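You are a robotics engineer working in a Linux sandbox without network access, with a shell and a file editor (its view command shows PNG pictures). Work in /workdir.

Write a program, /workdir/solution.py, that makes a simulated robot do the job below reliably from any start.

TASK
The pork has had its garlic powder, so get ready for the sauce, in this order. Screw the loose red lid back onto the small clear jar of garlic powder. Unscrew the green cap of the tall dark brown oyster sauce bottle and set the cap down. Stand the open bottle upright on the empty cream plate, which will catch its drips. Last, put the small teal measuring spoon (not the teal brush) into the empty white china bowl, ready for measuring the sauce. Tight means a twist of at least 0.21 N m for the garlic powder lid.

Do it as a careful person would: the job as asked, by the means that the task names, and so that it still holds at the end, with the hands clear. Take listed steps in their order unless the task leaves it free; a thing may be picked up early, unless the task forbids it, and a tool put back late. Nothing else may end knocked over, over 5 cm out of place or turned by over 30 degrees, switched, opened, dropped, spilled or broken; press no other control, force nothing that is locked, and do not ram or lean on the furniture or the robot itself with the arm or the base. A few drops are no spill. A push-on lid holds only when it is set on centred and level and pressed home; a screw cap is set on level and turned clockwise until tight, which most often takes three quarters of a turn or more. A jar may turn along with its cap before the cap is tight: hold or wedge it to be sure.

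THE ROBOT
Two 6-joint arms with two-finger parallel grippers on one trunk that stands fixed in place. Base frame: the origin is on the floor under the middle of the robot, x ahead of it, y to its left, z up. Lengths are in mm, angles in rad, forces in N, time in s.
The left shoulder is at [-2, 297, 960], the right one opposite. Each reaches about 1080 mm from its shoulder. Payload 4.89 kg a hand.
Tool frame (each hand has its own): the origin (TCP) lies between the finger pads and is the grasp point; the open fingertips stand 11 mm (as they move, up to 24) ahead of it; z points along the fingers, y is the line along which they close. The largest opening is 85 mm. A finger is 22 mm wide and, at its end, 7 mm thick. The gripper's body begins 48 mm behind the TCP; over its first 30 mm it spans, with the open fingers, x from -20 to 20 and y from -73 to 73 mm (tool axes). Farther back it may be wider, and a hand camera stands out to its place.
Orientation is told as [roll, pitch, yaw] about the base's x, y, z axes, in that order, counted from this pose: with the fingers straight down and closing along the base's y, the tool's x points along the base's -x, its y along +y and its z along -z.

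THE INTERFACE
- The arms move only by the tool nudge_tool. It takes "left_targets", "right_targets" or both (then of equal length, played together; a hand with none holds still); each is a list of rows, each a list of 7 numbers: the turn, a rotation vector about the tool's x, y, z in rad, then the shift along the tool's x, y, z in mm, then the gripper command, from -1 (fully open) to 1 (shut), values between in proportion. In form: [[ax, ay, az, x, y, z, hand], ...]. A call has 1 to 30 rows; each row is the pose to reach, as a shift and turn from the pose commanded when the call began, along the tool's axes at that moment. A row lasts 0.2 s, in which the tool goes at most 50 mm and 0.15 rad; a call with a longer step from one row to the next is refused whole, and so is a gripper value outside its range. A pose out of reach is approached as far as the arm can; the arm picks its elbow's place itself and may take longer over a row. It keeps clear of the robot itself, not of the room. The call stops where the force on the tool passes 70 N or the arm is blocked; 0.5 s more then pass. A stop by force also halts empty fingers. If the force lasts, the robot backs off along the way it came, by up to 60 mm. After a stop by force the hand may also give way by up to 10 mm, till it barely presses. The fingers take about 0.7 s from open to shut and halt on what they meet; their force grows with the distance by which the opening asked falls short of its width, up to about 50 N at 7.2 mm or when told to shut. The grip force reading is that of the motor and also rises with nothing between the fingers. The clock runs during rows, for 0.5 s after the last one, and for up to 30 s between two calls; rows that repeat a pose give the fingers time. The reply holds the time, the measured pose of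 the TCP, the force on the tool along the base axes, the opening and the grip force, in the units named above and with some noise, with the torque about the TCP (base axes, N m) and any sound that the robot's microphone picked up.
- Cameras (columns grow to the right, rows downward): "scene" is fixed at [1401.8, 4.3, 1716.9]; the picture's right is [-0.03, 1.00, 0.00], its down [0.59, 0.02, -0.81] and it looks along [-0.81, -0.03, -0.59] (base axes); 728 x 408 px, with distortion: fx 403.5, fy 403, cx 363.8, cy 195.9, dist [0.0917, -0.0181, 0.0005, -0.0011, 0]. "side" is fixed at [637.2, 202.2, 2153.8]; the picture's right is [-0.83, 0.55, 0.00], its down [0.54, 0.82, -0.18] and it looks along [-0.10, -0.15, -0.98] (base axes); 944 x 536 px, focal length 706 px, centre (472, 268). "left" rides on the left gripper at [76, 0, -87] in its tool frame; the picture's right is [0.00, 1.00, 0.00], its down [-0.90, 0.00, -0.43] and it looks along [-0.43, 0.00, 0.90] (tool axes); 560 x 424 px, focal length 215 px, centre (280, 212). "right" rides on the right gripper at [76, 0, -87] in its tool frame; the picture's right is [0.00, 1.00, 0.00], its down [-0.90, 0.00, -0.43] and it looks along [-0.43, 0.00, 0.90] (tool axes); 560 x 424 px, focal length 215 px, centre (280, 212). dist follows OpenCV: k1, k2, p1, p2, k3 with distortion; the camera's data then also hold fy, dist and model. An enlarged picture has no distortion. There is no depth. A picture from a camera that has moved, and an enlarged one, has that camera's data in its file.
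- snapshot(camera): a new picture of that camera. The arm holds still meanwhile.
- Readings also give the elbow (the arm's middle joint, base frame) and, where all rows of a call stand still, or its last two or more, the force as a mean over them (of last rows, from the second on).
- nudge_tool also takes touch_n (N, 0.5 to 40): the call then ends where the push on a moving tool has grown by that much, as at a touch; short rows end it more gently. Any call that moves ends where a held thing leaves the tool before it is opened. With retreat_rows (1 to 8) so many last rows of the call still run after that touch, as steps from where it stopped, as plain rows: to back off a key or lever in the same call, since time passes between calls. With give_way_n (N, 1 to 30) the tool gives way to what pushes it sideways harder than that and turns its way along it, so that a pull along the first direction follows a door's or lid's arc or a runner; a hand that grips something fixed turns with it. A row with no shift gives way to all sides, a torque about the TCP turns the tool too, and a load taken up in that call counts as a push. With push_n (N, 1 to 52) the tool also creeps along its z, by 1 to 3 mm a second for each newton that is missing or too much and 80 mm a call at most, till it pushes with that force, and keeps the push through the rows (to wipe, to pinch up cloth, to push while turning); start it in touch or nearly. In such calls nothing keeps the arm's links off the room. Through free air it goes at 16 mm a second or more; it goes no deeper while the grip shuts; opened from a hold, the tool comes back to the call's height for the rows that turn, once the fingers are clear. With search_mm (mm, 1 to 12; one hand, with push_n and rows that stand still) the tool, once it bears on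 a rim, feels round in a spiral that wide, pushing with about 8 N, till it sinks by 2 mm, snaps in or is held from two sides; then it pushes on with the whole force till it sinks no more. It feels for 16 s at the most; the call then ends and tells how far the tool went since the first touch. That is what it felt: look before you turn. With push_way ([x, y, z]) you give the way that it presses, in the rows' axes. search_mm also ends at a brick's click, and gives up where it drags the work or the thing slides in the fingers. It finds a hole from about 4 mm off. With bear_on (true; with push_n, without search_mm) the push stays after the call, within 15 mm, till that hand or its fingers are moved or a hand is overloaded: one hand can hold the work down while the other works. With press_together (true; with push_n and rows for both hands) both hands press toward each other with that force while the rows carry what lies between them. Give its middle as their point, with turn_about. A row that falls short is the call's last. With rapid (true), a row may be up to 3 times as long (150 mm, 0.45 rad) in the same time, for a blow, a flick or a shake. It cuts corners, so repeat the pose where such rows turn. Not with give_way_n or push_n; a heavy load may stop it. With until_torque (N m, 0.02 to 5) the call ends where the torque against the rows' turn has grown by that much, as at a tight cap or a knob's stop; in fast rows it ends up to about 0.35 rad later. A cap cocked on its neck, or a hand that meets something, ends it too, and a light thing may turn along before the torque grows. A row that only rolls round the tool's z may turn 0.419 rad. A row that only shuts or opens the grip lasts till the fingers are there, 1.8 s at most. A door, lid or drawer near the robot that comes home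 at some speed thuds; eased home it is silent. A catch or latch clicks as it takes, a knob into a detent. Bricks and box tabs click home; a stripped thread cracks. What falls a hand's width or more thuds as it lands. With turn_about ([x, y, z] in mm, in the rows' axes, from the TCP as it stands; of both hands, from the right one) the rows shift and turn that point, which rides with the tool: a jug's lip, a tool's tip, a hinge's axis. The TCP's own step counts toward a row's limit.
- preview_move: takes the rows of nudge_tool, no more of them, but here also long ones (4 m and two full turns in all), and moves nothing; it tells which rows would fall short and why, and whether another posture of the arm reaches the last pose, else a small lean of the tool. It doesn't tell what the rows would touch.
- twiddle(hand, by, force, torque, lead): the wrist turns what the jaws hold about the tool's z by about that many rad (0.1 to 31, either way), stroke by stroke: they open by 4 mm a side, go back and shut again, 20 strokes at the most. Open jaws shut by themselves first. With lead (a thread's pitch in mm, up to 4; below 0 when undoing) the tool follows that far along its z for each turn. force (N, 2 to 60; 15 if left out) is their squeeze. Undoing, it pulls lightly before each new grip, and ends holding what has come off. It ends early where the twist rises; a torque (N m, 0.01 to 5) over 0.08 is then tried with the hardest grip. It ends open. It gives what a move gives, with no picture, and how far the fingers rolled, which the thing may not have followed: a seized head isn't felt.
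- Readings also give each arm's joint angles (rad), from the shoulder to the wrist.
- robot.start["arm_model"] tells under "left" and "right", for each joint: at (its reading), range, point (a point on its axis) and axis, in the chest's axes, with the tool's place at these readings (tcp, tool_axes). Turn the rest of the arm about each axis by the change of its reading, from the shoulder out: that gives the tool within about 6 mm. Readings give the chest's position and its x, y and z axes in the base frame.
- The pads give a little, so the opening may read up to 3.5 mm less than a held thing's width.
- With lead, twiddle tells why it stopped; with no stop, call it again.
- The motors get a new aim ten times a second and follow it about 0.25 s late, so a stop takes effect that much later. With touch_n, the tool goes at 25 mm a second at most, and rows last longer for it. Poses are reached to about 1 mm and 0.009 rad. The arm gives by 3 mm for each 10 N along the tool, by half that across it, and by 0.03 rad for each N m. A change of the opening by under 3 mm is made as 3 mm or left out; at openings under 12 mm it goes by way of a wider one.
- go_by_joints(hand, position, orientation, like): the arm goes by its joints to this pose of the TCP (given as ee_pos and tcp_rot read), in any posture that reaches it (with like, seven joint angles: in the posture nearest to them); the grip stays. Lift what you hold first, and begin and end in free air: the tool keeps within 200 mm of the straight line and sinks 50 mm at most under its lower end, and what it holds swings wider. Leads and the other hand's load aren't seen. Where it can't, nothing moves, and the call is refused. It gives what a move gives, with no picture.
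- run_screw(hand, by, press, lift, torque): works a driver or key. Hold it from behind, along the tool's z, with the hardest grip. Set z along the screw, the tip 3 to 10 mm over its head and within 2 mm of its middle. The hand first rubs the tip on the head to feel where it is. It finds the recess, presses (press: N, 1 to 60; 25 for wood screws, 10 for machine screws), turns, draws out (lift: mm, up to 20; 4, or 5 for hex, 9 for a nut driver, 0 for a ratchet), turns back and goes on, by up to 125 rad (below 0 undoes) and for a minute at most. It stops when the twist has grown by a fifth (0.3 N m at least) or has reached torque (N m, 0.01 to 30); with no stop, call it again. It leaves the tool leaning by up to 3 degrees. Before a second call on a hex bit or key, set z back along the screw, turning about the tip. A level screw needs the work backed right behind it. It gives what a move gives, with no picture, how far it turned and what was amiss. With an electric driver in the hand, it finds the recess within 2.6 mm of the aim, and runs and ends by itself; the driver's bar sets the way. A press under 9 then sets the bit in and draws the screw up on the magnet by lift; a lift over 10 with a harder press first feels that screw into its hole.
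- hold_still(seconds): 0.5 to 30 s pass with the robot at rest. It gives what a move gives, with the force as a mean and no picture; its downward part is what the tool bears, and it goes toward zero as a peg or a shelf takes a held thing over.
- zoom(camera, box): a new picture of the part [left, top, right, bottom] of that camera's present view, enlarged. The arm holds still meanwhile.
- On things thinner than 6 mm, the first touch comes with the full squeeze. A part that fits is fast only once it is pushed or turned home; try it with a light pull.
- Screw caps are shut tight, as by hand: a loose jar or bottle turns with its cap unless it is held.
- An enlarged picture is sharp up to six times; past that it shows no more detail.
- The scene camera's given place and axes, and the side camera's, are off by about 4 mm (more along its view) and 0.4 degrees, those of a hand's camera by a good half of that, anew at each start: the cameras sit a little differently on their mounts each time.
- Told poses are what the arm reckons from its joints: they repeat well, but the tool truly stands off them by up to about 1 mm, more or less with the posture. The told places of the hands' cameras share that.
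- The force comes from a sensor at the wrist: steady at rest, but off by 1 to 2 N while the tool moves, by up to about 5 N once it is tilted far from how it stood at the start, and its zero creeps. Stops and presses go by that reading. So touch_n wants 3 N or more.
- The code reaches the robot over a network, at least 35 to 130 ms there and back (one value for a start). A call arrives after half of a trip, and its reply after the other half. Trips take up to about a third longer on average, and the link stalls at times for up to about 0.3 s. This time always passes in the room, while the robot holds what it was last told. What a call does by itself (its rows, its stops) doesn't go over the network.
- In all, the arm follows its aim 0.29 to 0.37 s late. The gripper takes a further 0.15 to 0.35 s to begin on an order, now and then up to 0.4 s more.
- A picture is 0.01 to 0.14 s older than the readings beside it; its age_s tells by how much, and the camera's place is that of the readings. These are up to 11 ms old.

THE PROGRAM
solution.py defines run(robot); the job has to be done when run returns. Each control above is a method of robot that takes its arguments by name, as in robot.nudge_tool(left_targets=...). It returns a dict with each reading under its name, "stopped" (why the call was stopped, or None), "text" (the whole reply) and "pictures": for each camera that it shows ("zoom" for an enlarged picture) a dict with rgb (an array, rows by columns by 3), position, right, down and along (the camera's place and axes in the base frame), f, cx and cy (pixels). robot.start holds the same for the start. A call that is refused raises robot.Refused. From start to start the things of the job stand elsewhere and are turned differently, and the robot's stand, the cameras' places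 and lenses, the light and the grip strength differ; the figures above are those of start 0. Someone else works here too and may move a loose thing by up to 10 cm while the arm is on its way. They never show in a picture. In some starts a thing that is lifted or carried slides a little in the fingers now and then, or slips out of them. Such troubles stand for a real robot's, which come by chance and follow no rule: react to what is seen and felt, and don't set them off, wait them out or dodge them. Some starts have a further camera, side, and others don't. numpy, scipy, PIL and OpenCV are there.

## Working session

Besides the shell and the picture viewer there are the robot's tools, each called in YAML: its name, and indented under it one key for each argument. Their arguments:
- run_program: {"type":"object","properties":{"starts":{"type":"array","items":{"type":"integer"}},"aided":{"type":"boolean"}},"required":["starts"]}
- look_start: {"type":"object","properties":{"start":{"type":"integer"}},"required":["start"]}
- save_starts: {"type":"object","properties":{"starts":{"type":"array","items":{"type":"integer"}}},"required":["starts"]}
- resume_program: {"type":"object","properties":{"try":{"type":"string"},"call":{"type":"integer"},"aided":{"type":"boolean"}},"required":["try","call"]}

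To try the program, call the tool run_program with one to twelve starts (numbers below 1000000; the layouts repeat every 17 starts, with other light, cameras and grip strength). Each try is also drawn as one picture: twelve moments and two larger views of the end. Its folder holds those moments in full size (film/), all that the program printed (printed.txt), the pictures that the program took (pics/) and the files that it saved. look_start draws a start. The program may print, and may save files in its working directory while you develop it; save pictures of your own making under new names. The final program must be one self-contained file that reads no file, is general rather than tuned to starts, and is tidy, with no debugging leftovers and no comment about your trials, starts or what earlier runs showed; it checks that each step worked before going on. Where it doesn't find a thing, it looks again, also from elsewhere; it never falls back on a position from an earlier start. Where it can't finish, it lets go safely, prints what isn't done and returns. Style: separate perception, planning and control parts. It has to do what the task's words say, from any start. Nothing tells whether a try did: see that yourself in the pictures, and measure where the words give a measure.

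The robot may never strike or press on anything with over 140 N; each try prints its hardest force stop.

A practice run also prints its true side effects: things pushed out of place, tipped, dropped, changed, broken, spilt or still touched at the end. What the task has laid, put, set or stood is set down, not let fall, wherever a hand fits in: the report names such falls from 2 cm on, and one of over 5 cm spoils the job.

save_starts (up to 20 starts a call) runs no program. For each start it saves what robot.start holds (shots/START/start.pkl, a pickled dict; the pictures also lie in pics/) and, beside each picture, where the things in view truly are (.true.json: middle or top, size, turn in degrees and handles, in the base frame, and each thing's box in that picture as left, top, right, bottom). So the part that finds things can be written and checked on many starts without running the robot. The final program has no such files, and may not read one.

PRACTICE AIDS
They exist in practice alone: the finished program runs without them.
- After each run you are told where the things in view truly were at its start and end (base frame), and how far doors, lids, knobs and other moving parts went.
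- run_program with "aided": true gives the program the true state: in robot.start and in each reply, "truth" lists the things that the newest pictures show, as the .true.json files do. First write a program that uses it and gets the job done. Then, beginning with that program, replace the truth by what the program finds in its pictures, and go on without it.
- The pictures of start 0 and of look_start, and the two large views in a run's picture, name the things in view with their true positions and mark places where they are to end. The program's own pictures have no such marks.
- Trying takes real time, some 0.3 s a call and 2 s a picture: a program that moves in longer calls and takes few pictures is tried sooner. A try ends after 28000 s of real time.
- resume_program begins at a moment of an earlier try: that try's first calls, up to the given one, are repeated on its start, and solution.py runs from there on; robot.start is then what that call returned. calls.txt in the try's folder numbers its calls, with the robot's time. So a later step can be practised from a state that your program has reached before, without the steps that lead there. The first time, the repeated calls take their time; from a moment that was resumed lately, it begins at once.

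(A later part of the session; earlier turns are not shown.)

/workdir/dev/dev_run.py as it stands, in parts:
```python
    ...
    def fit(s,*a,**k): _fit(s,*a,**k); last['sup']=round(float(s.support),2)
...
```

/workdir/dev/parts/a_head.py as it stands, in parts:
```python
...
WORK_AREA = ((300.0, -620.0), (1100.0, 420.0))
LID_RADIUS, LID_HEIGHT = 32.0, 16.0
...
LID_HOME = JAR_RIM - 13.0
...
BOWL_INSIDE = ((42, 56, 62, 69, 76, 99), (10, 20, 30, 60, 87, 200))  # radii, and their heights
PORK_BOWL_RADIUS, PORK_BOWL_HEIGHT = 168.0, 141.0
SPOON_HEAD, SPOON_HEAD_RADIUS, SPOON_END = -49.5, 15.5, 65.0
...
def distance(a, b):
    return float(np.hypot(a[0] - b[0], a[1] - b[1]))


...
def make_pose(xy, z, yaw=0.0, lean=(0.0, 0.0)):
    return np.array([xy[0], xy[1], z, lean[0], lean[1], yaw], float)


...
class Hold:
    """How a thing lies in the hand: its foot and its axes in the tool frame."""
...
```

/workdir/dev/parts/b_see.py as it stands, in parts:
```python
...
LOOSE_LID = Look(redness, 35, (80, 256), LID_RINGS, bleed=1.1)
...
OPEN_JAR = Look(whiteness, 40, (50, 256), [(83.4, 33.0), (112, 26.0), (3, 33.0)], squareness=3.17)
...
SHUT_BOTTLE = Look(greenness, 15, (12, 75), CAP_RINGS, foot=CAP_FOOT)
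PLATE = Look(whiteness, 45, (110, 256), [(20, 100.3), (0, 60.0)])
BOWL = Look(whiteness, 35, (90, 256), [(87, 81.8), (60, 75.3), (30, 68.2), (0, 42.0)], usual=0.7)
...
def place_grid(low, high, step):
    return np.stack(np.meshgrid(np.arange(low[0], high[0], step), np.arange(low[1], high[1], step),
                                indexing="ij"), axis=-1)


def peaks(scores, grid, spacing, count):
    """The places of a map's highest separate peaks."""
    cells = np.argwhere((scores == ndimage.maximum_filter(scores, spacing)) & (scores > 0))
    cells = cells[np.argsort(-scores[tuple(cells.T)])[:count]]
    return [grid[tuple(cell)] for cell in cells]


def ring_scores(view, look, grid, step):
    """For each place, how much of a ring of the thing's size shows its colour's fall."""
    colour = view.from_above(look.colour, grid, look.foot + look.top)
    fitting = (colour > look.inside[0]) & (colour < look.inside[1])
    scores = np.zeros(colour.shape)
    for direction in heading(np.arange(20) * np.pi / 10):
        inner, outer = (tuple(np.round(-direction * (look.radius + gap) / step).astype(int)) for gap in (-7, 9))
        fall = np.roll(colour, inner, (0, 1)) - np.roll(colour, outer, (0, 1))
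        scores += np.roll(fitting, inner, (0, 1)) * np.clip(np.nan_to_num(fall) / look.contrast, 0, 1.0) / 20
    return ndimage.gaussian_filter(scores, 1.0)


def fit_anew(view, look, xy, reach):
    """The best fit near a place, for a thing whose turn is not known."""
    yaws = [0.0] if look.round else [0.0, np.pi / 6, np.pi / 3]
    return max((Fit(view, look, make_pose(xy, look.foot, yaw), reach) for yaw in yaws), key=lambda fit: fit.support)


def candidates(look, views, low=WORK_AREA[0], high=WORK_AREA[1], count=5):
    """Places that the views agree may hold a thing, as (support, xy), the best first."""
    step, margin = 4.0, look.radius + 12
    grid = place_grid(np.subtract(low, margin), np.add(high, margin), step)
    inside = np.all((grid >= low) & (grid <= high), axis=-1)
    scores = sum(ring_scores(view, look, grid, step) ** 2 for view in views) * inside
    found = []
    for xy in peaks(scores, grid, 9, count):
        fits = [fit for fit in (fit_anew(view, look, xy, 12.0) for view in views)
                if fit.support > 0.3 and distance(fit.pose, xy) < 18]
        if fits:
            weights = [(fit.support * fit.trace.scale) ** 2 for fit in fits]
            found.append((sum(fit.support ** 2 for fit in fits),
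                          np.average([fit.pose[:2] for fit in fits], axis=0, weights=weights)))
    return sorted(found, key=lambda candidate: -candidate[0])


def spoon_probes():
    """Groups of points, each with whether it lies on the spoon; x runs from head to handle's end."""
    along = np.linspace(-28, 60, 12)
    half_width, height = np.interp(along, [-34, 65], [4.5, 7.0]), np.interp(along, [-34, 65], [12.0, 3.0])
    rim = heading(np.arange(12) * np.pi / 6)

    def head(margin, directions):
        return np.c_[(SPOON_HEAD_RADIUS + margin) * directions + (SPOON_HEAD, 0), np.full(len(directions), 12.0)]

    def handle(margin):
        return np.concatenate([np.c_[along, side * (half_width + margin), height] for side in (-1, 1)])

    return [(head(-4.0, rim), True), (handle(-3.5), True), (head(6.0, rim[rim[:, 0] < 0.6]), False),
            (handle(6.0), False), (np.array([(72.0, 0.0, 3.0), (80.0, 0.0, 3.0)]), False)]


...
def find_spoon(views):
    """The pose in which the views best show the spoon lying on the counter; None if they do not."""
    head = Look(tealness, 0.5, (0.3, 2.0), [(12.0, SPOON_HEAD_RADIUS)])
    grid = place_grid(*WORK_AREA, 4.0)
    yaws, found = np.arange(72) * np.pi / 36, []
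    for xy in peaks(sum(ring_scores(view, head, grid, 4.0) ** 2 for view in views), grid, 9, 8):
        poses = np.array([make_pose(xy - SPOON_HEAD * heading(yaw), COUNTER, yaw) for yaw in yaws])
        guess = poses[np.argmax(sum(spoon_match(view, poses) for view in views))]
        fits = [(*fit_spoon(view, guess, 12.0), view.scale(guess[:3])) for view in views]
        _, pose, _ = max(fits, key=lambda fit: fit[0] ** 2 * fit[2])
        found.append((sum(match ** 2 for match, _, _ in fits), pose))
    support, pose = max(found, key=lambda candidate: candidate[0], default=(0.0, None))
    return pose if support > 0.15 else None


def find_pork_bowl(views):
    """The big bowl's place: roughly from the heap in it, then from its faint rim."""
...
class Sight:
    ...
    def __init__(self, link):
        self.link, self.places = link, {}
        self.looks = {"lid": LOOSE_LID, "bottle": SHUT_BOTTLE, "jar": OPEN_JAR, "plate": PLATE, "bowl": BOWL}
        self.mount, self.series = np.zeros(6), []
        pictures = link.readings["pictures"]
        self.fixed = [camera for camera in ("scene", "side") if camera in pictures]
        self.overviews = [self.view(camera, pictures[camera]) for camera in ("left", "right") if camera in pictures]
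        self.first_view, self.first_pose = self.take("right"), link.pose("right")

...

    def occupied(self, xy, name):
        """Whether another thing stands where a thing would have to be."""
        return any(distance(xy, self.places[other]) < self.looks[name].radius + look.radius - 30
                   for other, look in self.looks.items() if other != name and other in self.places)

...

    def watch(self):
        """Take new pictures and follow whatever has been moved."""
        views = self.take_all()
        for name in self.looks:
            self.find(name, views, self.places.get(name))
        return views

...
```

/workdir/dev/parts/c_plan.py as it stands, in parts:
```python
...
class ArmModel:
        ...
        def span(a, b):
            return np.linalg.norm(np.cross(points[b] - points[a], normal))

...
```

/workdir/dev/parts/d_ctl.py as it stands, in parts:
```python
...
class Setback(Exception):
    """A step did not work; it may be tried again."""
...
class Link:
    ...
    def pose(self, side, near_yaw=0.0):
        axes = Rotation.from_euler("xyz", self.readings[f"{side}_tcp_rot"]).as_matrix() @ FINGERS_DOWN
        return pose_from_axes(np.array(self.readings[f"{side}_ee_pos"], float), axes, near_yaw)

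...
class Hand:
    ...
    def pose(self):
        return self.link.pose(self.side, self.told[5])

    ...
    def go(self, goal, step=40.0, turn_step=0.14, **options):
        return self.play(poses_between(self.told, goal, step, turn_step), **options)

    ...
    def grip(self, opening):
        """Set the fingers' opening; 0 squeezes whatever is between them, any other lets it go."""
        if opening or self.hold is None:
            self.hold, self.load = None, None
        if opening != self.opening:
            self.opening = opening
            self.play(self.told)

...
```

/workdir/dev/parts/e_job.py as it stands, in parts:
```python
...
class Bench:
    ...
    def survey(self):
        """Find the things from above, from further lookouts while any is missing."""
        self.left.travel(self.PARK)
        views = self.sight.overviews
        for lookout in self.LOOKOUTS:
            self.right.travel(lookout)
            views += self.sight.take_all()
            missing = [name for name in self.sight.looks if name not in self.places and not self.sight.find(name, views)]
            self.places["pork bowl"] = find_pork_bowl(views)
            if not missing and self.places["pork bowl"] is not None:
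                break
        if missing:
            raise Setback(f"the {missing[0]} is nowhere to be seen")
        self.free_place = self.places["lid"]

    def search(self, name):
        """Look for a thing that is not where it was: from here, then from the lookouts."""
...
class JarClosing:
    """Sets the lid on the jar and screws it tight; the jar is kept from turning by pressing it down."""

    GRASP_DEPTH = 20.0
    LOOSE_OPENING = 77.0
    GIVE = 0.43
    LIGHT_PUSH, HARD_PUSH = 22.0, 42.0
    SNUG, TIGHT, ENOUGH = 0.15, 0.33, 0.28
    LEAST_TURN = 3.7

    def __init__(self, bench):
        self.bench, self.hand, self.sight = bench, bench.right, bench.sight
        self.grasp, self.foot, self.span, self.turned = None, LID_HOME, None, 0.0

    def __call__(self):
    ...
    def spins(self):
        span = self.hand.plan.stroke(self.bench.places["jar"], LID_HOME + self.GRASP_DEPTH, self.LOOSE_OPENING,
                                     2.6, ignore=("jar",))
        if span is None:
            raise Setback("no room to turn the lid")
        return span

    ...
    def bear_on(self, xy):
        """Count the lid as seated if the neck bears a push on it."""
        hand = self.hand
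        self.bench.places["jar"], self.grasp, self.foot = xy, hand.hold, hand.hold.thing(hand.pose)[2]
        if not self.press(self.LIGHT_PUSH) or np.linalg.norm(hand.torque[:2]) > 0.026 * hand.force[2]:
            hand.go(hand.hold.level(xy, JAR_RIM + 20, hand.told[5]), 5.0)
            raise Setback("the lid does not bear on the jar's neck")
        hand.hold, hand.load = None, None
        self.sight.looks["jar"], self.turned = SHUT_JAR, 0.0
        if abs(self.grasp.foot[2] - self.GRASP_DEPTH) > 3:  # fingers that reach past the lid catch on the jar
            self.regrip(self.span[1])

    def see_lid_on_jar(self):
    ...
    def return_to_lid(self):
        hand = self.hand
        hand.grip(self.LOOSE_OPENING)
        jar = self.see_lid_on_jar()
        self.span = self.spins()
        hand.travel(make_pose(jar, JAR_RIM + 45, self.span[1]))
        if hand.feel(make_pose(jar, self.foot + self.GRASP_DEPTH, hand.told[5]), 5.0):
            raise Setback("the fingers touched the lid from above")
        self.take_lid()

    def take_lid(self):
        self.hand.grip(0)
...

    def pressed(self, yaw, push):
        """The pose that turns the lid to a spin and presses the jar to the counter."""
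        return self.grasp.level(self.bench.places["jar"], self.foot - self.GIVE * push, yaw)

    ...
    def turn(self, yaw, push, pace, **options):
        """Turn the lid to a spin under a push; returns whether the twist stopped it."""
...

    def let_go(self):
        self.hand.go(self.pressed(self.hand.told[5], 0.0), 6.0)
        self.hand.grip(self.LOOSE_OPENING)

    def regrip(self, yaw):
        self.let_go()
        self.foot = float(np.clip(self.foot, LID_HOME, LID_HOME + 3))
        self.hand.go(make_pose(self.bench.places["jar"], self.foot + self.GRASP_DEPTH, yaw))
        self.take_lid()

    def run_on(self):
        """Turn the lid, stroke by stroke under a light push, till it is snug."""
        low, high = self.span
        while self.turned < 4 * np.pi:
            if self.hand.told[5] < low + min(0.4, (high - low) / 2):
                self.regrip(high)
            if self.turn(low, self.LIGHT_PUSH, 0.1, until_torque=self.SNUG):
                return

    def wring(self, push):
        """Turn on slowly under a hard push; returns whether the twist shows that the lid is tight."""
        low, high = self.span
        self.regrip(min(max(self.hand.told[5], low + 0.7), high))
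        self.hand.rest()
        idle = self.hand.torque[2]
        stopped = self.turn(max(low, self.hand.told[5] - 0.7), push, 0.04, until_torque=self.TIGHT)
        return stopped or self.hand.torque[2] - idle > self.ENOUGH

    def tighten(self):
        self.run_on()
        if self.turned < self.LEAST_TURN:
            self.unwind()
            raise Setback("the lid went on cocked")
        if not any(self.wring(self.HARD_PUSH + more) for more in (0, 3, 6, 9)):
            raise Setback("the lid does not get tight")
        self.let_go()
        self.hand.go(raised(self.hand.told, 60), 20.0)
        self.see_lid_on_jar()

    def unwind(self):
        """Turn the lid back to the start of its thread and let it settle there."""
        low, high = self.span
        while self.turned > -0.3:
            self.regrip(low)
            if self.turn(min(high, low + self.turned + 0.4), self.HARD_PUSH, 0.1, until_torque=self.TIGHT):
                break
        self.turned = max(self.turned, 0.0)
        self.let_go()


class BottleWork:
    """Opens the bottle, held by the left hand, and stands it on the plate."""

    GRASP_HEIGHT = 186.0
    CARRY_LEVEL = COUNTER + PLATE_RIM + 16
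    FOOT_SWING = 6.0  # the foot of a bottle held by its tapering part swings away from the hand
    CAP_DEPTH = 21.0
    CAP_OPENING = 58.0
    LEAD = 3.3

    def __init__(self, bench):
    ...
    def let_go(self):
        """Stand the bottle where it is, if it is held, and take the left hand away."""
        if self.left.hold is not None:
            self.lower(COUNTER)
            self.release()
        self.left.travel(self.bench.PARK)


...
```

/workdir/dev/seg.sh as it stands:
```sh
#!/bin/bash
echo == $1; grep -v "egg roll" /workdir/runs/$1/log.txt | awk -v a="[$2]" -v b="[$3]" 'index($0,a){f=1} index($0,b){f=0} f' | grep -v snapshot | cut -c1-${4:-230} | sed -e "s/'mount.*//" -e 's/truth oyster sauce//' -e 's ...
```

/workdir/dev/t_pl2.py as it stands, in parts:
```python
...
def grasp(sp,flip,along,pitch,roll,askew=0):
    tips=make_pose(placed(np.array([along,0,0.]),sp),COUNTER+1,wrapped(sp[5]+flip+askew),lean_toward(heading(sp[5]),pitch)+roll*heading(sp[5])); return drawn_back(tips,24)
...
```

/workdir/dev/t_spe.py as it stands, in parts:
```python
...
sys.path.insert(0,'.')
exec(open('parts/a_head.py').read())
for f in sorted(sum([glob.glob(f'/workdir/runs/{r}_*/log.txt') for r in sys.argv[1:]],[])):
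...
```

```bash
cd /workdir/dev; python3 - <<'EOF'
def sub(f,a,b):
    s=open(f).read(); assert s.count(a)==1,(f,a,s.count(a)); open(f,'w').write(s.replace(a,b))
def between(f,a,b,new):
    s=open(f).read(); i=s.index(a); j=s.index(b,i); open(f,'w').write(s[:i]+new+s[j:])
b='parts/b_see.py'; e='parts/e_job.py'
between(b,"def candidates(","def spoon_probes",'''def best_place(look, views, grid, allowed, count):
    """Of the likeliest allowed places, the one where the views best show a thing; None if none does."""
    scores = sum(ring_scores(view, look, grid) ** 2 for view in views) * allowed
    best, place = 0.6, None
    for xy in peaks(scores, grid, 9, count):
        fits = [fit for fit in (fit_anew(view, look, xy, 12.0) for view in views)
                if fit.support > 0.3 and distance(fit.pose, xy) < 18]
        support = sum(fit.support ** 2 for fit in fits)
        if support > best and max(fit.support for fit in fits) > 0.55:
            weights = [(fit.support * fit.trace.scale) ** 2 for fit in fits]
            best, place = support, np.average([fit.pose[:2] for fit in fits], axis=0, weights=weights)
    return place


''')
sub(b,'''def ring_scores(view, look, grid, step):
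    """For each place, how much of a ring of the thing's size shows its colour's fall."""
''','''def ring_scores(view, look, grid):
    """For each place, how much of a ring of the thing's size shows its colour's fall."""
    step = distance(grid[0, 0], grid[0, 1])
''')
sub(b,"ring_scores(view, head, grid, 4.0)","ring_scores(view, head, grid)")
between(b,"    def occupied(","    def watch(",'''    def vacant(self, name, grid):
        """For each place, whether the other things leave room for a thing there."""
        radii = {other: look.radius for other, look in self.looks.items() if other != name}
        radii["pork bowl"] = PORK_BOWL_FOOT
        return np.all([np.linalg.norm(grid - self.places[other], axis=-1) > self.looks[name].radius + radius - 30
                       for other, radius in radii.items() if self.places.get(other) is not None], axis=0)

    def find(self, name, views, near=None):
        """Note where the views show a thing, if they do, anywhere or near a place."""
        look = self.looks[name]
        low, high = np.array(WORK_AREA if near is None else (near - 130, near + 130))
        grid = place_grid(low - look.radius - 12, high + look.radius + 12, 4.0)
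        allowed = np.all((grid >= low) & (grid <= high), axis=-1) & self.vacant(name, grid)
        place = best_place(look, views, grid, allowed, 10 if near is None else 4)
        if place is not None and (near is None or distance(place, near) > 12):
            self.places[name] = place
        return place is not None

''')
sub(b,'''{"lid": LOOSE_LID, "bottle": SHUT_BOTTLE, "jar": OPEN_JAR, "plate": PLATE, "bowl": BOWL}''','''{"lid": LOOSE_LID, "bottle": SHUT_BOTTLE, "plate": PLATE, "bowl": BOWL, "jar": OPEN_JAR}''')
sub('parts/a_head.py',"PORK_BOWL_RADIUS, PORK_BOWL_HEIGHT = 168.0, 141.0","PORK_BOWL_RADIUS, PORK_BOWL_FOOT, PORK_BOWL_HEIGHT = 168.0, 125.0, 141.0")
sub(e,'''            missing = [name for name in self.sight.looks if name not in self.places and not self.sight.find(name, views)]
            self.places["pork bowl"] = find_pork_bowl(views)
''','''            self.places["pork bowl"] = find_pork_bowl(views)
            missing = [name for name in self.sight.looks
                       if name not in self.places and not self.sight.find(name, views)]
''')
# lid
sub(e,'''        if span is None:
            raise Setback("no room to turn the lid")''','''        if span is None:
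            self.bench.search("jar")
            raise Setback("no room to turn the lid")''')
sub(e,'''        if abs(self.grasp.foot[2] - self.GRASP_DEPTH) > 3:  # fingers that reach past the lid catch on the jar
            self.regrip(self.span[1])
''','')
between(e,'''        self.take_lid()

    def take_lid''',"    def pressed(","\n")
between(e,"    def let_go(self):\n        self.hand.go(self.pressed","    def wring(",'''    def let_go(self):
        """Open the fingers while they still keep the jar on the counter."""
        if self.hand.opening == 0:
            self.hand.go(self.pressed(self.hand.told[5], self.PARTING_PUSH), 6.0)
            self.hand.grip(self.LOOSE_OPENING)

    def regrip(self, yaw):
        """Take the lid anew: square to the fingers, and with their tips clear of the jar's shoulder."""
        hand, xy = self.hand, self.bench.places["jar"]
        self.let_go()
        self.foot = float(np.clip(self.foot, LID_HOME, LID_HOME + 3))
        hand.go(make_pose(xy, self.foot + self.GRASP_DEPTH, yaw))
        hand.grip(0)
        if abs(hand.gap - 2 * LID_RADIUS) > 5:
            raise Setback("the fingers missed the lid on the jar")
        self.grasp = Hold(hand.told, make_pose(xy, self.foot))

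    def run_on(self):
        """Turn the lid, stroke by stroke under a light push, till it is snug; too early a twist is a snag."""
        low, high = self.span
        for _ in range(int(3.5 * np.pi / (high - low)) + 1):
            self.regrip(high)
            if self.turn(low, self.LIGHT_PUSH, 0.1, until_torque=self.SNUG) and self.turned > self.LEAST_TURN:
                return
        raise Setback("the lid does not run down its thread")

''')
sub(e,'''        if self.turned < self.LEAST_TURN:
            self.unwind()
            raise Setback("the lid went on cocked")
''','')
between(e,"\n    def unwind(","\n\nclass BottleWork","")
sub(e,"    LIGHT_PUSH, HARD_PUSH = 22.0, 42.0","    PARTING_PUSH, LIGHT_PUSH, HARD_PUSH = 5.0, 22.0, 42.0")
EOF
sed -n '/^class JarClosing/,/^class BottleWork/p' parts/e_job.py | sed -n '92,200p'
```

```text
        return hand.hold.thing(hand.pose)[2] < JAR_RIM - 6

    def contact_side(self, force, torque):
        """The level direction from the lid's middle to where it bears on the rim."""
        tool = self.hand.pose
        torque = 1000 * torque - np.cross(self.hand.hold.thing(tool)[:3] - tool[:3], force)
        return unit([-torque[1], torque[0]])

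    def bear_on(self, xy):
        """Count the lid as seated if the neck bears a push on it."""
        hand = self.hand
        self.bench.places["jar"], self.grasp, self.foot = xy, hand.hold, hand.hold.thing(hand.pose)[2]
        if not self.press(self.LIGHT_PUSH) or np.linalg.norm(hand.torque[:2]) > 0.026 * hand.force[2]:
            hand.go(hand.hold.level(xy, JAR_RIM + 20, hand.told[5]), 5.0)
            raise Setback("the lid does not bear on the jar's neck")
        hand.hold, hand.load = None, None
        self.sight.looks["jar"], self.turned = SHUT_JAR, 0.0

    def see_lid_on_jar(self):
        """The lid's pose on the jar; if it does not show there, the jar counts as open again."""
        stations = [(JAR_RIM + rise, 0) for rise in (70, 130, 230)]
        try:
            return self.bench.locate("jar", lambda xy: self.bench.viewpoint(xy, stations, self.hand.told[5]))
        except Setback:
            self.sight.looks["jar"] = OPEN_JAR
            raise

    def return_to_lid(self):
        hand = self.hand
        hand.grip(self.LOOSE_OPENING)
        jar = self.see_lid_on_jar()
        self.span = self.spins()
        hand.travel(make_pose(jar, JAR_RIM + 45, self.span[1]))
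        if hand.feel(make_pose(jar, self.foot + self.GRASP_DEPTH, hand.told[5]), 5.0):
            raise Setback("the fingers touched the lid from above")

    def pressed(self, yaw, push):
        """The pose that turns the lid to a spin and presses the jar to the counter."""
        return self.grasp.level(self.bench.places["jar"], self.foot - self.GIVE * push, yaw)

    def press(self, push):
        """Press down with a force; returns whether it is felt."""
        hand = self.hand
        for _ in range(2):
            hand.go(self.pressed(hand.told[5], push), 5.0)
            missing = push - hand.force[2]
            if abs(missing) < 4 or missing > 0.7 * push:
                break
            self.foot -= np.clip(self.GIVE * missing, -4.0, 4.0)
        return missing < 0.4 * push

    def turn(self, yaw, push, pace, **options):
        """Turn the lid to a spin under a push; returns whether the twist stopped it."""
        start = self.hand.told[5]
        if not self.press(push):
            raise Setback("the lid does not bear the hand's push")
        yaws = np.linspace(start, yaw, int(abs(yaw - start) / pace) + 2)[1:]
        stopped = self.hand.play([self.pressed(yaw, push) for yaw in yaws], **options)
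        self.turned += start - self.hand.told[5]
        if stopped and "torque" not in stopped:
            raise Setback(f"the hand was stopped at the lid: {stopped}")
        return stopped is not None

    def let_go(self):
        """Open the fingers while they still keep the jar on the counter."""
        if self.hand.opening == 0:
            self.hand.go(self.pressed(self.hand.told[5], self.PARTING_PUSH), 6.0)
            self.hand.grip(self.LOOSE_OPENING)

    def regrip(self, yaw):
        """Take the lid anew: square to the fingers, and with their tips clear of the jar's shoulder."""
        hand, xy = self.hand, self.bench.places["jar"]
        self.let_go()
        self.foot = float(np.clip(self.foot, LID_HOME, LID_HOME + 3))
        hand.go(make_pose(xy, self.foot + self.GRASP_DEPTH, yaw))
        hand.grip(0)
        if abs(hand.gap - 2 * LID_RADIUS) > 5:
            raise Setback("the fingers missed the lid on the jar")
        self.grasp = Hold(hand.told, make_pose(xy, self.foot))

    def run_on(self):
        """Turn the lid, stroke by stroke under a light push, till it is snug; too early a twist is a snag."""
        low, high = self.span
        for _ in range(int(3.5 * np.pi / (high - low)) + 1):
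            self.regrip(high)
            if self.turn(low, self.LIGHT_PUSH, 0.1, until_torque=self.SNUG) and self.turned > self.LEAST_TURN:
                return
        raise Setback("the lid does not run down its thread")

    def wring(self, push):
        """Turn on slowly under a hard push; returns whether the twist shows that the lid is tight."""
        low, high = self.span
        self.regrip(min(max(self.hand.told[5], low + 0.7), high))
        self.hand.rest()
        idle = self.hand.torque[2]
        stopped = self.turn(max(low, self.hand.told[5] - 0.7), push, 0.04, until_torque=self.TIGHT)
        return stopped or self.hand.torque[2] - idle > self.ENOUGH

    def tighten(self):
        self.run_on()
        if not any(self.wring(self.HARD_PUSH + more) for more in (0, 3, 6, 9)):
            raise Setback("the lid does not get tight")
        self.let_go()
        self.hand.go(raised(self.hand.told, 60), 20.0)
        self.see_lid_on_jar()


class BottleWork:
```

```bash
cd /workdir; dev/seg.sh 024_start87 136 166 200; dev/seg.sh 024_start120 168 208 200 | grep -v watch
```

```text
== 024_start87
      cap [544.0, -16.0, 1231.0] -> [661.0, -109.0, 950.0] {'yaw': 12.0, 'tilt': 0}
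  [137] t226.4 r n20 p[661.2 -108.6 960.2] r[-0.007 -0.002 0.684] F[1.0 -0.6 0.7] T[0.07 0.15 0.04] g40.0/57.9   
      cap [661.0, -109.0, 950.0] -> [661.0, -109.0, 927.0] {'yaw': 12.0, 'tilt': 0}
  [138] t229.0 r n13 p[661.3 -108.7 937.2] r[-0.005 -0.002 0.684] F[0.6 -0.5 1.7] T[0.1 0.09 0.0] g40.0/57.8 {'touch_n': 4.0} row 10 : touch 
      cap [661.0, -109.0, 927.0] -> [661.0, -109.0, 921.0] {'yaw': 13.0, 'tilt': 0}
  [139] t230.6 r n1 p[661.3 -108.7 937.2] r[-0.005 -0.002 0.684] F[0.6 -0.3 0.5] T[0.04 0.08 0.02] g58.7/0.0   
  [140] t231.9 r n3 p[661.0 -108.7 987.2] r[-0.005 -0.002 0.684] F[0.9 -0.9 0.1] T[0.13 0.15 0.01] g58.7/0.0   
## set_down [ 661.37 -108.72]
  [141] t233.4 r n1 p[661.0 -108.7 987.4] r[-0.005 -0.002 0.684] F[0.9 -0.6 -0.1] T[0.08 0.13 0.0] g84.7/0.1   
  [142] zoom right measure cap
## measure ('cap', ([ 662.02, -108.28,  914.  ,    0.  ,    0.  ,    0.  ]), 'sup', 1.17, 'truth', ([ 661., -109.,  921.]), 
  [143] t236.8 r n12 p[531.6 5.4 1299.9] r[-0.004 -0.251 0.524] F[0.7 -1.1 -0.4] T[0.18 0.1 0.05] g84.7/0.0   
  [144] zoom right measure plate
## measure ('plate', ([752.05, 131.39, 914.  ,   0.  ,   0.  ,   0.  ]), 'sup', 0.93, 'truth', ([750., 130., 926.]), 
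      bottle [544.0, -16.0, 1061.0] -> [562.0, -24.0, 1061.0] {'yaw': 98.0, 'tilt': 0}
  [145] t238.4 l n4 p[544.3 -16.6 1141.4] r[-0.002 -1.129 -0.428] F[0.4 1.1 -0.7] T[-0.04 -0.02 -0.15] g57.6/0.1  row 4 : the held thing left the tool 
!! SETBACK what the left hand held has slipped out
  [146] t240.0 l n4 p[544.1 -16.2 1141.7] r[0.0 -1.129 -0.422] F[-0.3 0.6 -0.9] T[0.0 -0.09 0.02] g53.9/56.3   
      bottle [562.0, -24.0, 1061.0] -> [577.0, -32.0, 1064.0] {'yaw': 97.0, 'tilt': 7}
  [147] t241.9 l n2 p[544.1 -15.2 1162.1] r[-0.002 -1.134 -0.428] F[-1.1 1.7 2.1] T[-0.39 -0.37 -0.5] g10.3/3.1   
!! SETBACK what the left hand held has slipped out
      bottle [577.0, -32.0, 1064.0] -> [577.0, -35.0, 1064.0] {'yaw': 97.0, 'tilt': 7}
  [148] t242.3 l n4 p[544.2 -15.4 1159.9] r[-0.012 -1.133 -0.419] F[-1.0 1.7 1.3] T[-0.04 0.0 -0.19] g0.0/46.8  row 1 : the held thing left the tool 
!! SETBACK what the left hand held has slipped out
  [149] t243.8 l n4 p[543.8 -15.2 1160.0] r[-0.012 -1.129 -0.421] F[-1.4 1.5 -0.6] T[-0.02 -0.02 -0.12] g0.0/46.6   
!! SETBACK the bottle is no longer between the fingers
      bottle [577.0, -35.0, 1064.0] -> [575.0, -40.0, 1064.0] {'yaw': 97.0, 'tilt': 7}
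  [150] t245.2 l n1 p[544.4 -14.9 1160.3] r[-0.012 -1.129 -0.421] F[-0.9 2.1 0.6] T[-0.04 0.0 -0.14] g18.0/0.1   
      bottle [575.0, -40.0, 1064.0] -> [560.0, -30.0, 1061.0] {'yaw': 97.0, 'tilt': 0}
  [151] t247.5 l n8 p[454.8 26.4 1206.7] r[-0.012 -1.129 -0.421] F[0.4 1.0 -0.2] T[0.0 0.02 -0.13] g18.0/0.1   
  [152] t248.7 r n2 p[559.0 -59.9 1290.1] r[-0.002 -0.307 0.6] F[0.9 -0.1 -0.2] T[0.0 0.11 0.05] g84.7/0.1   
## find_band (([560.3, -28.6]), ([ 560.,  -30., 1061.]))
  [156] t250.8 l n1 p[453.8 26.3 1207.0] r[-0.012 -1.129 -0.421] F[0.3 0.9 -0.7] T[-0.03 -0.04 -0.11] g85.1/0.1   
  [157] t252.0 l n2 p[470.1 13.3 1146.9] r[-0.011 -1.129 -0.421] F[0.0 1.1 -0.1] T[-0.02 0.02 -0.12] g85.1/0.0   
  [158] t257.3 l n23 p[560.7 -28.7 1099.8] r[-0.012 -1.129 -0.421] F[0.2 1.5 -0.4] T[-0.06 0.0 -0.18] g85.1/0.0 {'touch_n': 6.0}  
  [159] t259.6 l n1 p[560.2 -29.2 1100.2] r[-0.011 -1.129 -0.424] F[-1.7 -0.9 0.0] T[-0.05 0.09 -0.18] g68.4/56.6   
  [160] t260.9 r n3 p[568.9 26.3 1299.4] r[-0.004 -0.25 0.52] F[0.7 -0.9 0.4] T[0.11 0.1 0.07] g84.7/0.0   
  [161] t261.9 r n1 p[569.6 27.3 1300.7] r[-0.002 -0.25 0.522] F[0.5 -1.4 0.2] T[0.17 0.08 0.06] g84.7/0.0   
  [162] zoom right measure plate
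## measure ('plate', ([751.72, 131.  , 914.  ,   0.  ,   0.  ,   0.  ]), 'sup', 0.98, 'truth', ([750., 130., 926.]), 
      bottle [561.0, -29.0, 1061.0] -> [562.0, -29.0, 1100.0] {'yaw': 97.0, 'tilt': 0}
  [163] t263.5 l n4 p[560.6 -28.6 1139.1] r[-0.009 -1.127 -0.424] F[0.4 1.1 -14.7] T[-0.02 -0.01 -0.15] g68.4/57.1   
      bottle [562.0, -29.0, 1100.0] -> [588.0, -5.0, 1100.0] {'yaw': 97.0, 'tilt': 0}
  [164] t264.7 l n2 p[587.2 -5.6 1139.6] r[-0.009 -1.129 -0.424] F[-0.1 1.2 -14.4] T[-0.05 -0.02 -0.15] g68.4/56.1   
      bottle [588.0, -5.0, 1100.0] -> [615.0, 18.0, 1100.0] {'yaw': 97.0, 'tilt': 0}
  [165] t265.8 l n2 p[614.1 17.5 1139.6] r[-0.01 -1.128 -0.424] F[0.2 1.4 -14.3] T[-0.05 0.01 -0.19] g68.4/56.2   
      bottle [615.0, 18.0, 1100.0] -> [641.0, 41.0, 1100.0] {'yaw': 97.0, 'tilt': 0}
== 024_start120
## locate (([ 788.53, -176.07,  914.  ,    0.  ,    0.  ,    0.04]), ([ 788., -177.,  917.]), ([ 843., -515.]))
## spoon_grasp (([ 770.37, -184.32,  937.52,    0.31,    0.16,    2.88]), (-0.3), 14.343313843657683)
  [169] t316.8 r n1 p[779.6 -175.4 1109.3] r[0.0 -0.244 0.15] F[-1.2 0.2 -0.6] T[-0.04 -0.15 -0.02] g33.2/0.2   
  [170] t323.0 r n27 p[781.7 -207.2 1007.9] r[-0.267 -0.239 2.917] F[-0.1 -0.1 -0.5] T[0.06 -0.02 0.03] g33.2/0.1   
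  [171] zoom right spoon_grasp 
  [172] t324.4 r n2 p[774.7 -193.3 965.1] r[-0.267 -0.239 2.917] F[-0.7 0.3 -0.1] T[0.01 -0.1 0.0] g33.2/0.0   
  [173] t327.2 r n14 p[770.9 -186.0 944.2] r[-0.265 -0.237 2.916] F[-1.4 -0.5 0.8] T[0.06 -0.16 -0.03] g33.2/0.1 {'touch_n': 4.0} row 11 : touch 
  [174] t328.3 r n1 p[770.8 -186.0 944.1] r[-0.267 -0.237 2.917] F[-2.0 -0.1 3.9] T[0.01 -0.18 -0.06] g33.2/0.1   
     truth teal measuring spoon [788.0, -177.0, 917.0] -> [788.0, -187.0, 918.0] {'yaw': -16.0, 'tilt': 10}
  [175] t329.9 r n1 p[771.0 -185.9 942.7] r[-0.267 -0.239 2.917] F[-0.9 0.2 0.6] T[0.13 -0.08 -0.03] g12.1/60.8   
     truth teal measuring spoon [788.0, -187.0, 918.0] -> [799.0, -213.0, 990.0] {'yaw': -15.0, 'tilt': 75}
  [176] t331.7 r n5 p[782.2 -207.2 1007.7] r[-0.265 -0.238 2.917] F[-1.1 1.0 -0.9] T[-0.1 -0.13 -0.04] g3.1/55.2   
!! SETBACK what the right hand held has slipped out
     truth teal measuring spoon [799.0, -213.0, 990.0] -> [822.0, -164.0, 921.0] {'yaw': -49.0, 'tilt': 179}
  [177] t333.2 r n1 p[782.3 -207.0 1007.9] r[-0.265 -0.238 2.917] F[-1.3 0.7 -0.9] T[-0.06 -0.17 -0.04] g20.8/0.2   
  [178] t335.0 r n1 p[782.3 -207.0 1007.9] r[-0.265 -0.238 2.917] F[-1.1 0.5 -0.9] T[-0.03 -0.13 -0.04] g85.2/0.1   
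  [179] t340.2 r n22 p[810.3 -27.3 1149.8] r[0.002 -0.248 0.321] F[-0.5 -0.4 -0.8] T[0.04 -0.09 -0.01] g85.2/0.0   
  [180] zoom right measure bowl
## measure ('bowl', ([774.27, -38.45, 914.  ,   0.  ,   0.  ,   0.  ]), 'sup', 1.03, 'truth', ([775., -40., 957.]), 
## teal_area 0.0
  [185] t343.2 r n4 p[864.4 -160.7 1110.3] r[0.002 -0.248 0.152] F[-0.6 0.0 -0.8] T[-0.04 -0.1 -0.01] g85.2/0.1   
## locate (([ 820.09, -163.7 ,  914.  ,    0.  ,    0.  ,    5.43]), ([ 822., -164.,  921.]), ([ 375., -164.]))
## spoon_grasp (([ 835.79, -181.84,  939.  ,    0.  ,   -0.  ,    2.28]), (0.0), 20.374419623079405)
  [190] t347.9 r n1 p[864.4 -160.5 1110.4] r[0.0 -0.248 0.152] F[-0.6 0.0 -0.6] T[-0.02 -0.1 0.0] g26.0/0.1   
  [191] t352.4 r n18 p[835.5 -181.8 1014.0] r[0.0 0.005 2.283] F[-0.4 0.6 0.2] T[-0.08 -0.06 0.03] g26.0/0.1   
  [192] zoom right spoon_grasp 
  [193] t353.8 r n2 p[835.7 -181.7 969.0] r[0.0 0.005 2.283] F[-0.3 0.3 0.4] T[-0.04 -0.05 0.02] g26.0/0.1   
  [194] t357.2 r n14 p[836.0 -181.5 938.2] r[0.0 0.004 2.283] F[-0.5 -0.1 1.1] T[0.0 -0.01 0.02] g26.0/0.1 {'touch_n': 4.0} row 14 : touch 
  [195] t358.2 r n1 p[836.0 -181.5 938.2] r[0.0 0.005 2.283] F[-0.4 0.0 0.3] T[-0.01 -0.04 0.02] g26.0/0.1   
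  [196] t359.8 r n1 p[836.0 -181.4 938.6] r[0.0 0.005 2.283] F[-0.5 0.4 1.2] T[0.0 -0.1 0.02] g15.5/60.4   
     truth teal measuring spoon [821.0, -165.0, 921.0] -> [821.0, -165.0, 996.0] {'yaw': -50.0, 'tilt': 179}
     truth white bowl [775.0, -40.0, 957.0] -> [775.0, -38.0, 959.0] {'yaw': 90.0, 'tilt': 3}
  [197] t361.9 r n6 p[835.7 -181.9 1013.9] r[0.002 0.0 2.283] F[0.0 0.1 -1.7] T[-0.22 -0.05 0.04] g15.5/60.7   
## spoon_release (([787.05, -55.4 , 979.54,  -0.09,  -0.22,   2.32]), 11.998049112001667)
     truth teal measuring spoon [821.0, -165.0, 996.0] -> [776.0, -41.0, 1044.0] {'yaw': -48.0, 'tilt': 167}
     truth white bowl [775.0, -38.0, 959.0] -> [775.0, -40.0, 957.0] {'yaw': 90.0, 'tilt': 0}
  [198] t364.1 r n6 p[786.9 -55.2 1066.8] r[-0.099 0.22 2.313] F[0.0 -0.4 -0.8] T[0.03 -0.04 0.02] g15.5/60.9   
  [199] zoom right measure bowl
## measure ('bowl', ([775.13, -38.56, 914.  ,   0.  ,   0.  ,   0.  ]), 'sup', 0.86, 'truth', ([775., -40., 957.]), 
## spoon_release (([787.9 , -55.51, 979.54,  -0.09,  -0.22,   2.32]), 11.998049112001418)
  [200] t365.4 r n1 p[787.0 -55.2 1066.9] r[-0.099 0.218 2.313] F[0.2 -0.2 -0.5] T[0.01 0.01 0.0] g15.5/60.8   
     truth teal measuring spoon [776.0, -41.0, 1044.0] -> [777.0, -41.0, 964.0] {'yaw': -48.0, 'tilt': 168}
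  [201] t372.0 r n30 p[788.0 -55.0 985.5] r[-0.099 0.218 2.313] F[-0.8 -0.2 -0.4] T[-0.01 -0.12 0.02] g15.5/61.0 {'touch_n': 3.0} row 30 : touch 
     truth teal measuring spoon [777.0, -41.0, 964.0] -> [778.0, -42.0, 961.0] {'yaw': -48.0, 'tilt': 167}
  [202] t373.3 r n1 p[788.0 -55.0 985.8] r[-0.099 0.218 2.313] F[-0.7 -0.2 -0.4] T[-0.01 -0.1 0.0] g25.7/0.1   
  [203] t375.3 r n6 p[787.8 -55.1 1091.9] r[-0.101 0.218 2.313] F[-0.3 -0.2 -1.1] T[-0.01 -0.06 -0.01] g25.7/0.1   
  [204] t377.3 r n1 p[787.7 -55.1 1091.9] r[-0.099 0.22 2.313] F[-0.4 0.0 -1.2] T[-0.05 -0.08 -0.02] g84.9/0.1   
  [205] t381.4 r n16 p[813.0 -25.7 1150.6] r[0.0 -0.251 0.321] F[-1.0 0.0 -1.3] T[-0.02 -0.18 -0.04] g84.9/0.1   
  [206] zoom right measure bowl
## measure ('bowl', ([774.36, -38.2 , 914.  ,   0.  ,   0.  ,   0.  ]), 'sup', 0.97, 'truth', ([775., -40., 957.]), 
## teal_area 2204.0
```

```bash
cd /workdir; for f in runs/018*/log.txt runs/02[0124]*/log.txt; do python3 - $f <<'EOF'
import sys,re
L=[x for x in open(sys.argv[1]).read().split('\n') if 'egg roll' not in x]
for i,l in enumerate(L):
    if ' l n' in l and 'left the tool' in l and 'TROUBLE' not in ' '.join(L[i-5:i]) and 'SETBACK' not in ' '.join(L[i-6:i]):
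        print('==',sys.argv[1][5:17])
        k=0
        for x in L[i-2:i+14]:
            if 'sauce bottle' in x: print('    ',x.split('bottle')[1].replace('.0',''))
            elif ' l n' in x and k<5: k+=1; print('  ',re.sub(r' (r|T)\[.*?\]','',x)[:110])
EOF
done
```

```text
== 018_start36/
      [544, -16, 1061] -> [548, -18, 1061] {'yaw': 100, 'tilt': 0}
     [107] t183.3 l n4 p[544.3 -16.9 1139.7] F[-0.8 0.9 -0.1] g55.6/13.1  row 4 (left hand): the held thing left 
     [108] t184.8 l n4 p[544.2 -16.9 1139.6] F[-0.5 2.8 -0.5] g55.6/47.3   
     [109] t186.1 l n1 p[544.2 -17.0 1139.6] F[-0.1 3.3 -0.3] g85.2/0.0   
     [110] t188.4 l n8 p[543.8 -16.8 1099.5] F[-0.1 3.1 -0.5] g85.2/0.1 {'touch_n': 6.0}  
     [111] t190.4 l n1 p[543.7 -16.7 1099.6] F[-0.2 3.1 -0.3] g68.8/47.6   
== 020_start51/
     [102] t167.5 l n4 p[470.1 41.5 1138.7] F[1.3 -1.4 -7.7] g55.5/17.6  row 4 (left hand): the held thing left t
     [103] t169.0 l n4 p[470.1 41.5 1138.7] F[-0.4 -0.8 -5.9] g55.5/44.9   
     [104] t170.4 l n1 p[470.1 41.5 1138.6] F[0.0 -0.8 -5.2] g85.1/0.1   
     [105] t172.8 l n8 p[469.6 41.7 1100.0] F[-0.2 -2.6 -5.1] g85.1/0.2 {'touch_n': 6.0}  
     [106] t174.9 l n1 p[469.6 41.7 1100.0] F[-2.0 -3.9 -5.1] g68.8/45.6   
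      [471, 41, 1061] -> [472, 41, 1099] {'yaw': -1, 'tilt': 0}
      [472, 41, 1099] -> [527, 79, 1099] {'yaw': -1, 'tilt': 0}
== 020_start53/
      [722, 140, 1067] -> [729, 139, 1070] {'yaw': 94, 'tilt': 2}
     [168] t239.9 l n4 p[746.7 132.6 1195.1] F[-2.6 -5.5 -8.6] g37.5/55.6  row 4 (left hand): the held thing left
      [729, 139, 1070] -> [722, 141, 1069] {'yaw': 98, 'tilt': 2}
     [169] t241.4 l n4 p[746.8 132.5 1195.2] F[-2.6 -5.5 -9.8] g38.4/50.2   
== 020_start56/
      [490, 50, 1061] -> [493, 49, 1061] {'yaw': -144, 'tilt': 0}
     [88] t157.5 l n4 p[490.4 49.9 1145.2] F[1.0 -4.5 2.2] g53.6/61.5  row 4 (left hand): the held thing left the
     [89] t159.1 l n4 p[490.1 50.0 1145.2] F[0.4 -3.9 2.1] g53.6/61.2   
     [90] t161.9 l n1 p[489.9 50.2 1145.4] F[1.7 -1.3 -0.9] g85.3/0.1   
     [91] t164.7 l n10 p[491.9 50.5 1093.9] F[1.8 -1.6 -0.1] g85.3/0.1 {'touch_n': 6.0}  
     [92] t166.9 l n1 p[490.9 49.7 1094.3] F[0.9 -4.1 -0.6] g70.9/61.3   
== 020_start56/
     [95] t169.9 l n3 p[491.2 50.8 1126.5] F[1.5 -0.5 -0.9] g60.1/52.2  row 3 (left hand): the held thing left th
     [96] t171.5 l n4 p[491.2 50.9 1126.5] F[1.5 -1.5 -0.7] g60.1/62.9   
     [97] t172.9 l n1 p[491.2 50.9 1126.5] F[1.6 -1.5 -1.1] g85.3/0.0   
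     [98] t174.8 l n6 p[491.3 50.7 1099.8] F[1.7 -1.6 -0.5] g85.3/0.1 {'touch_n': 6.0}  
     [99] t177.1 l n1 p[491.3 50.9 1099.8] F[1.7 -1.5 -0.4] g69.1/61.7   
      [495, 49, 1061] -> [495, 49, 1098] {'yaw': -144, 'tilt': 1}
      [495, 49, 1099] -> [547, 82, 1098] {'yaw': -144, 'tilt': 2}
== 020_start64/
     [154] t221.0 l n1 p[584.4 51.8 1139.5] F[1.8 -2.8 -12.5] g68.3/46.6   
      [585, 52, 1101] -> [621, 80, 1065] {'yaw': -72, 'tilt': 8}
     [155] t223.5 l n4 p[636.8 83.5 1141.7] F[1.5 -4.1 1.0] g54.0/46.6  row 4 (left hand): the held thing left th
     [156] t225.0 l n4 p[636.7 83.4 1141.7] F[1.2 -4.1 1.1] g54.0/45.8   
      [621, 79, 1065] -> [612, 70, 1063] {'yaw': -73, 'tilt': 3}
     [157] t226.4 l n1 p[636.6 83.1 1141.7] F[0.9 -4.8 0.8] g85.1/0.3   
     [158] t227.5 l n9 p[636.5 83.9 1140.4] F[1.0 -5.1 -0.4] g85.1/0.0 {'touch_n': 6.0} row 3 (left hand): touch 
      [612, 70, 1063] -> [606, 63, 1061] {'yaw': -76, 'tilt': 0}
== 021_start71/
     [90] t155.0 l n4 p[540.5 45.5 1138.4] F[0.7 2.5 -0.9] g55.5/13.5  row 4 (left hand): the held thing left the
     [91] t156.5 l n4 p[540.4 45.6 1138.4] F[1.2 1.9 -0.8] g55.5/45.9   
     [92] t157.4 l n1 p[541.4 45.3 1140.5] F[0.8 2.1 -14.9] g55.5/45.6   
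     [93] t159.1 l n8 p[541.2 45.2 1138.4] F[1.3 0.2 -2.8] g55.5/46.3 {'touch_n': 5.0} row 5 (left hand): touch 
     [94] t160.0 l n1 p[540.7 45.5 1138.5] F[4.4 0.4 4.9] g55.5/45.9   
      [543, 45, 1061] -> [543, 46, 1099] {'yaw': 26, 'tilt': 0}
== 022_start85/
      [469, 41, 1061] -> [474, 40, 1061] {'yaw': -1, 'tilt': 0}
     [96] t166.7 l n4 p[469.4 41.4 1140.3] F[-2.6 -0.5 -0.1] g58.0/0.0  row 4 (left hand): the held thing left th
     [97] t168.2 l n4 p[469.4 41.3 1140.3] F[-2.4 0.0 0.2] g55.5/48.8   
      [474, 40, 1061] -> [474, 40, 1073] {'yaw': -2, 'tilt': 0}
     [98] t169.4 l n2 p[469.8 41.1 1153.5] F[-2.3 -0.5 -10.6] g55.2/49.9   
      [474, 40, 1073] -> [474, 40, 1061] {'yaw': -2, 'tilt': 1}
     [99] t171.4 l n11 p[469.4 41.2 1142.9] F[-1.0 -0.5 -11.8] g54.8/45.1 {'touch_n': 5.0} row 7 (left hand): tou
     [100] t172.3 l n1 p[469.1 40.8 1142.8] F[-0.9 -0.2 -3.0] g54.8/45.7   
== 022_start86/
     [96] t160.8 l n4 p[430.6 14.8 1140.1] F[-0.5 -1.5 3.3] g58.5/0.0  row 4 (left hand): the held thing left the
     [97] t162.4 l n4 p[430.6 14.9 1140.2] F[-0.6 -1.8 3.2] g55.2/46.6   
      [432, 15, 1061] -> [433, 15, 1076] {'yaw': 95, 'tilt': 0}
     [98] t163.5 l n2 p[431.4 15.2 1155.3] F[-1.1 -1.2 -11.2] g55.2/46.1   
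      [433, 15, 1076] -> [432, 15, 1061] {'yaw': 95, 'tilt': 0}
     [99] t165.5 l n11 p[431.0 14.7 1140.3] F[-0.1 -1.6 -8.8] g55.2/46.5 {'touch_n': 5.0} row 8 (left hand): touc
     [100] t166.4 l n1 p[430.9 14.8 1140.3] F[-1.5 -1.0 -0.5] g55.2/46.3   
== 022_start94/
      [545, 97, 1061] -> [558, 95, 1061] {'yaw': -11, 'tilt': 0}
     [101] t177.9 l n4 p[544.8 97.4 1140.5] F[-2.2 1.8 1.7] g55.9/54.1  row 4 (left hand): the held thing left th
     [102] t179.4 l n4 p[544.8 97.4 1140.5] F[-2.2 1.4 1.7] g55.9/54.0   
      [558, 95, 1061] -> [559, 95, 1072] {'yaw': -11, 'tilt': 0}
     [103] t180.6 l n2 p[545.9 97.8 1151.7] F[-2.3 1.5 -12.0] g55.9/54.3   
      [559, 95, 1072] -> [559, 95, 1061] {'yaw': -11, 'tilt': 0}
     [104] t182.6 l n11 p[545.5 97.9 1140.5] F[-1.8 0.7 -10.6] g55.9/53.6 {'touch_n': 5.0} row 7 (left hand): tou
     [105] t183.5 l n1 p[545.0 97.9 1140.4] F[-2.1 1.7 -2.3] g55.9/53.7   
== 024_start120
     [135] t267.3 l n4 p[432.2 15.8 1141.9] F[0.1 0.4 -2.4] g58.0/1.2  row 4 (left hand): the held thing left the
     [136] t268.9 l n4 p[431.9 15.9 1142.4] F[-0.9 -1.3 -2.8] g54.9/59.5   
      [434, 15, 1061] -> [434, 16, 1074] {'yaw': 95, 'tilt': 0}
     [137] t270.3 l n2 p[432.1 16.8 1155.7] F[0.7 0.9 -17.7] g54.9/58.9   
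      [434, 16, 1074] -> [434, 16, 1061] {'yaw': 95, 'tilt': 0}
     [138] t272.4 l n11 p[432.1 16.5 1142.5] F[1.2 0.7 -13.8] g54.9/59.4 {'touch_n': 5.0} row 7 (left hand): touc
     [139] t273.4 l n1 p[431.8 16.6 1142.5] F[1.3 -0.3 -5.8] g54.9/58.5   
== 024_start87/
      [544, -16, 1061] -> [562, -24, 1061] {'yaw': 98, 'tilt': 0}
     [145] t238.4 l n4 p[544.3 -16.6 1141.4] F[0.4 1.1 -0.7] g57.6/0.1  row 4 (left hand): the held thing left th
     [146] t240.0 l n4 p[544.1 -16.2 1141.7] F[-0.3 0.6 -0.9] g53.9/56.3   
      [562, -24, 1061] -> [577, -32, 1064] {'yaw': 97, 'tilt': 7}
     [147] t241.9 l n2 p[544.1 -15.2 1162.1] F[-1.1 1.7 2.1] g10.3/3.1   
      [577, -32, 1064] -> [577, -35, 1064] {'yaw': 97, 'tilt': 7}
     [148] t242.3 l n4 p[544.2 -15.4 1159.9] F[-1.0 1.7 1.3] g0.0/46.8  row 1 (left hand): the held thing left th
     [149] t243.8 l n4 p[543.8 -15.2 1160.0] F[-1.4 1.5 -0.6] g0.0/46.6   
      [577, -35, 1064] -> [575, -40, 1064] {'yaw': 97, 'tilt': 7}
      [575, -40, 1064] -> [560, -30, 1061] {'yaw': 97, 'tilt': 0}
```

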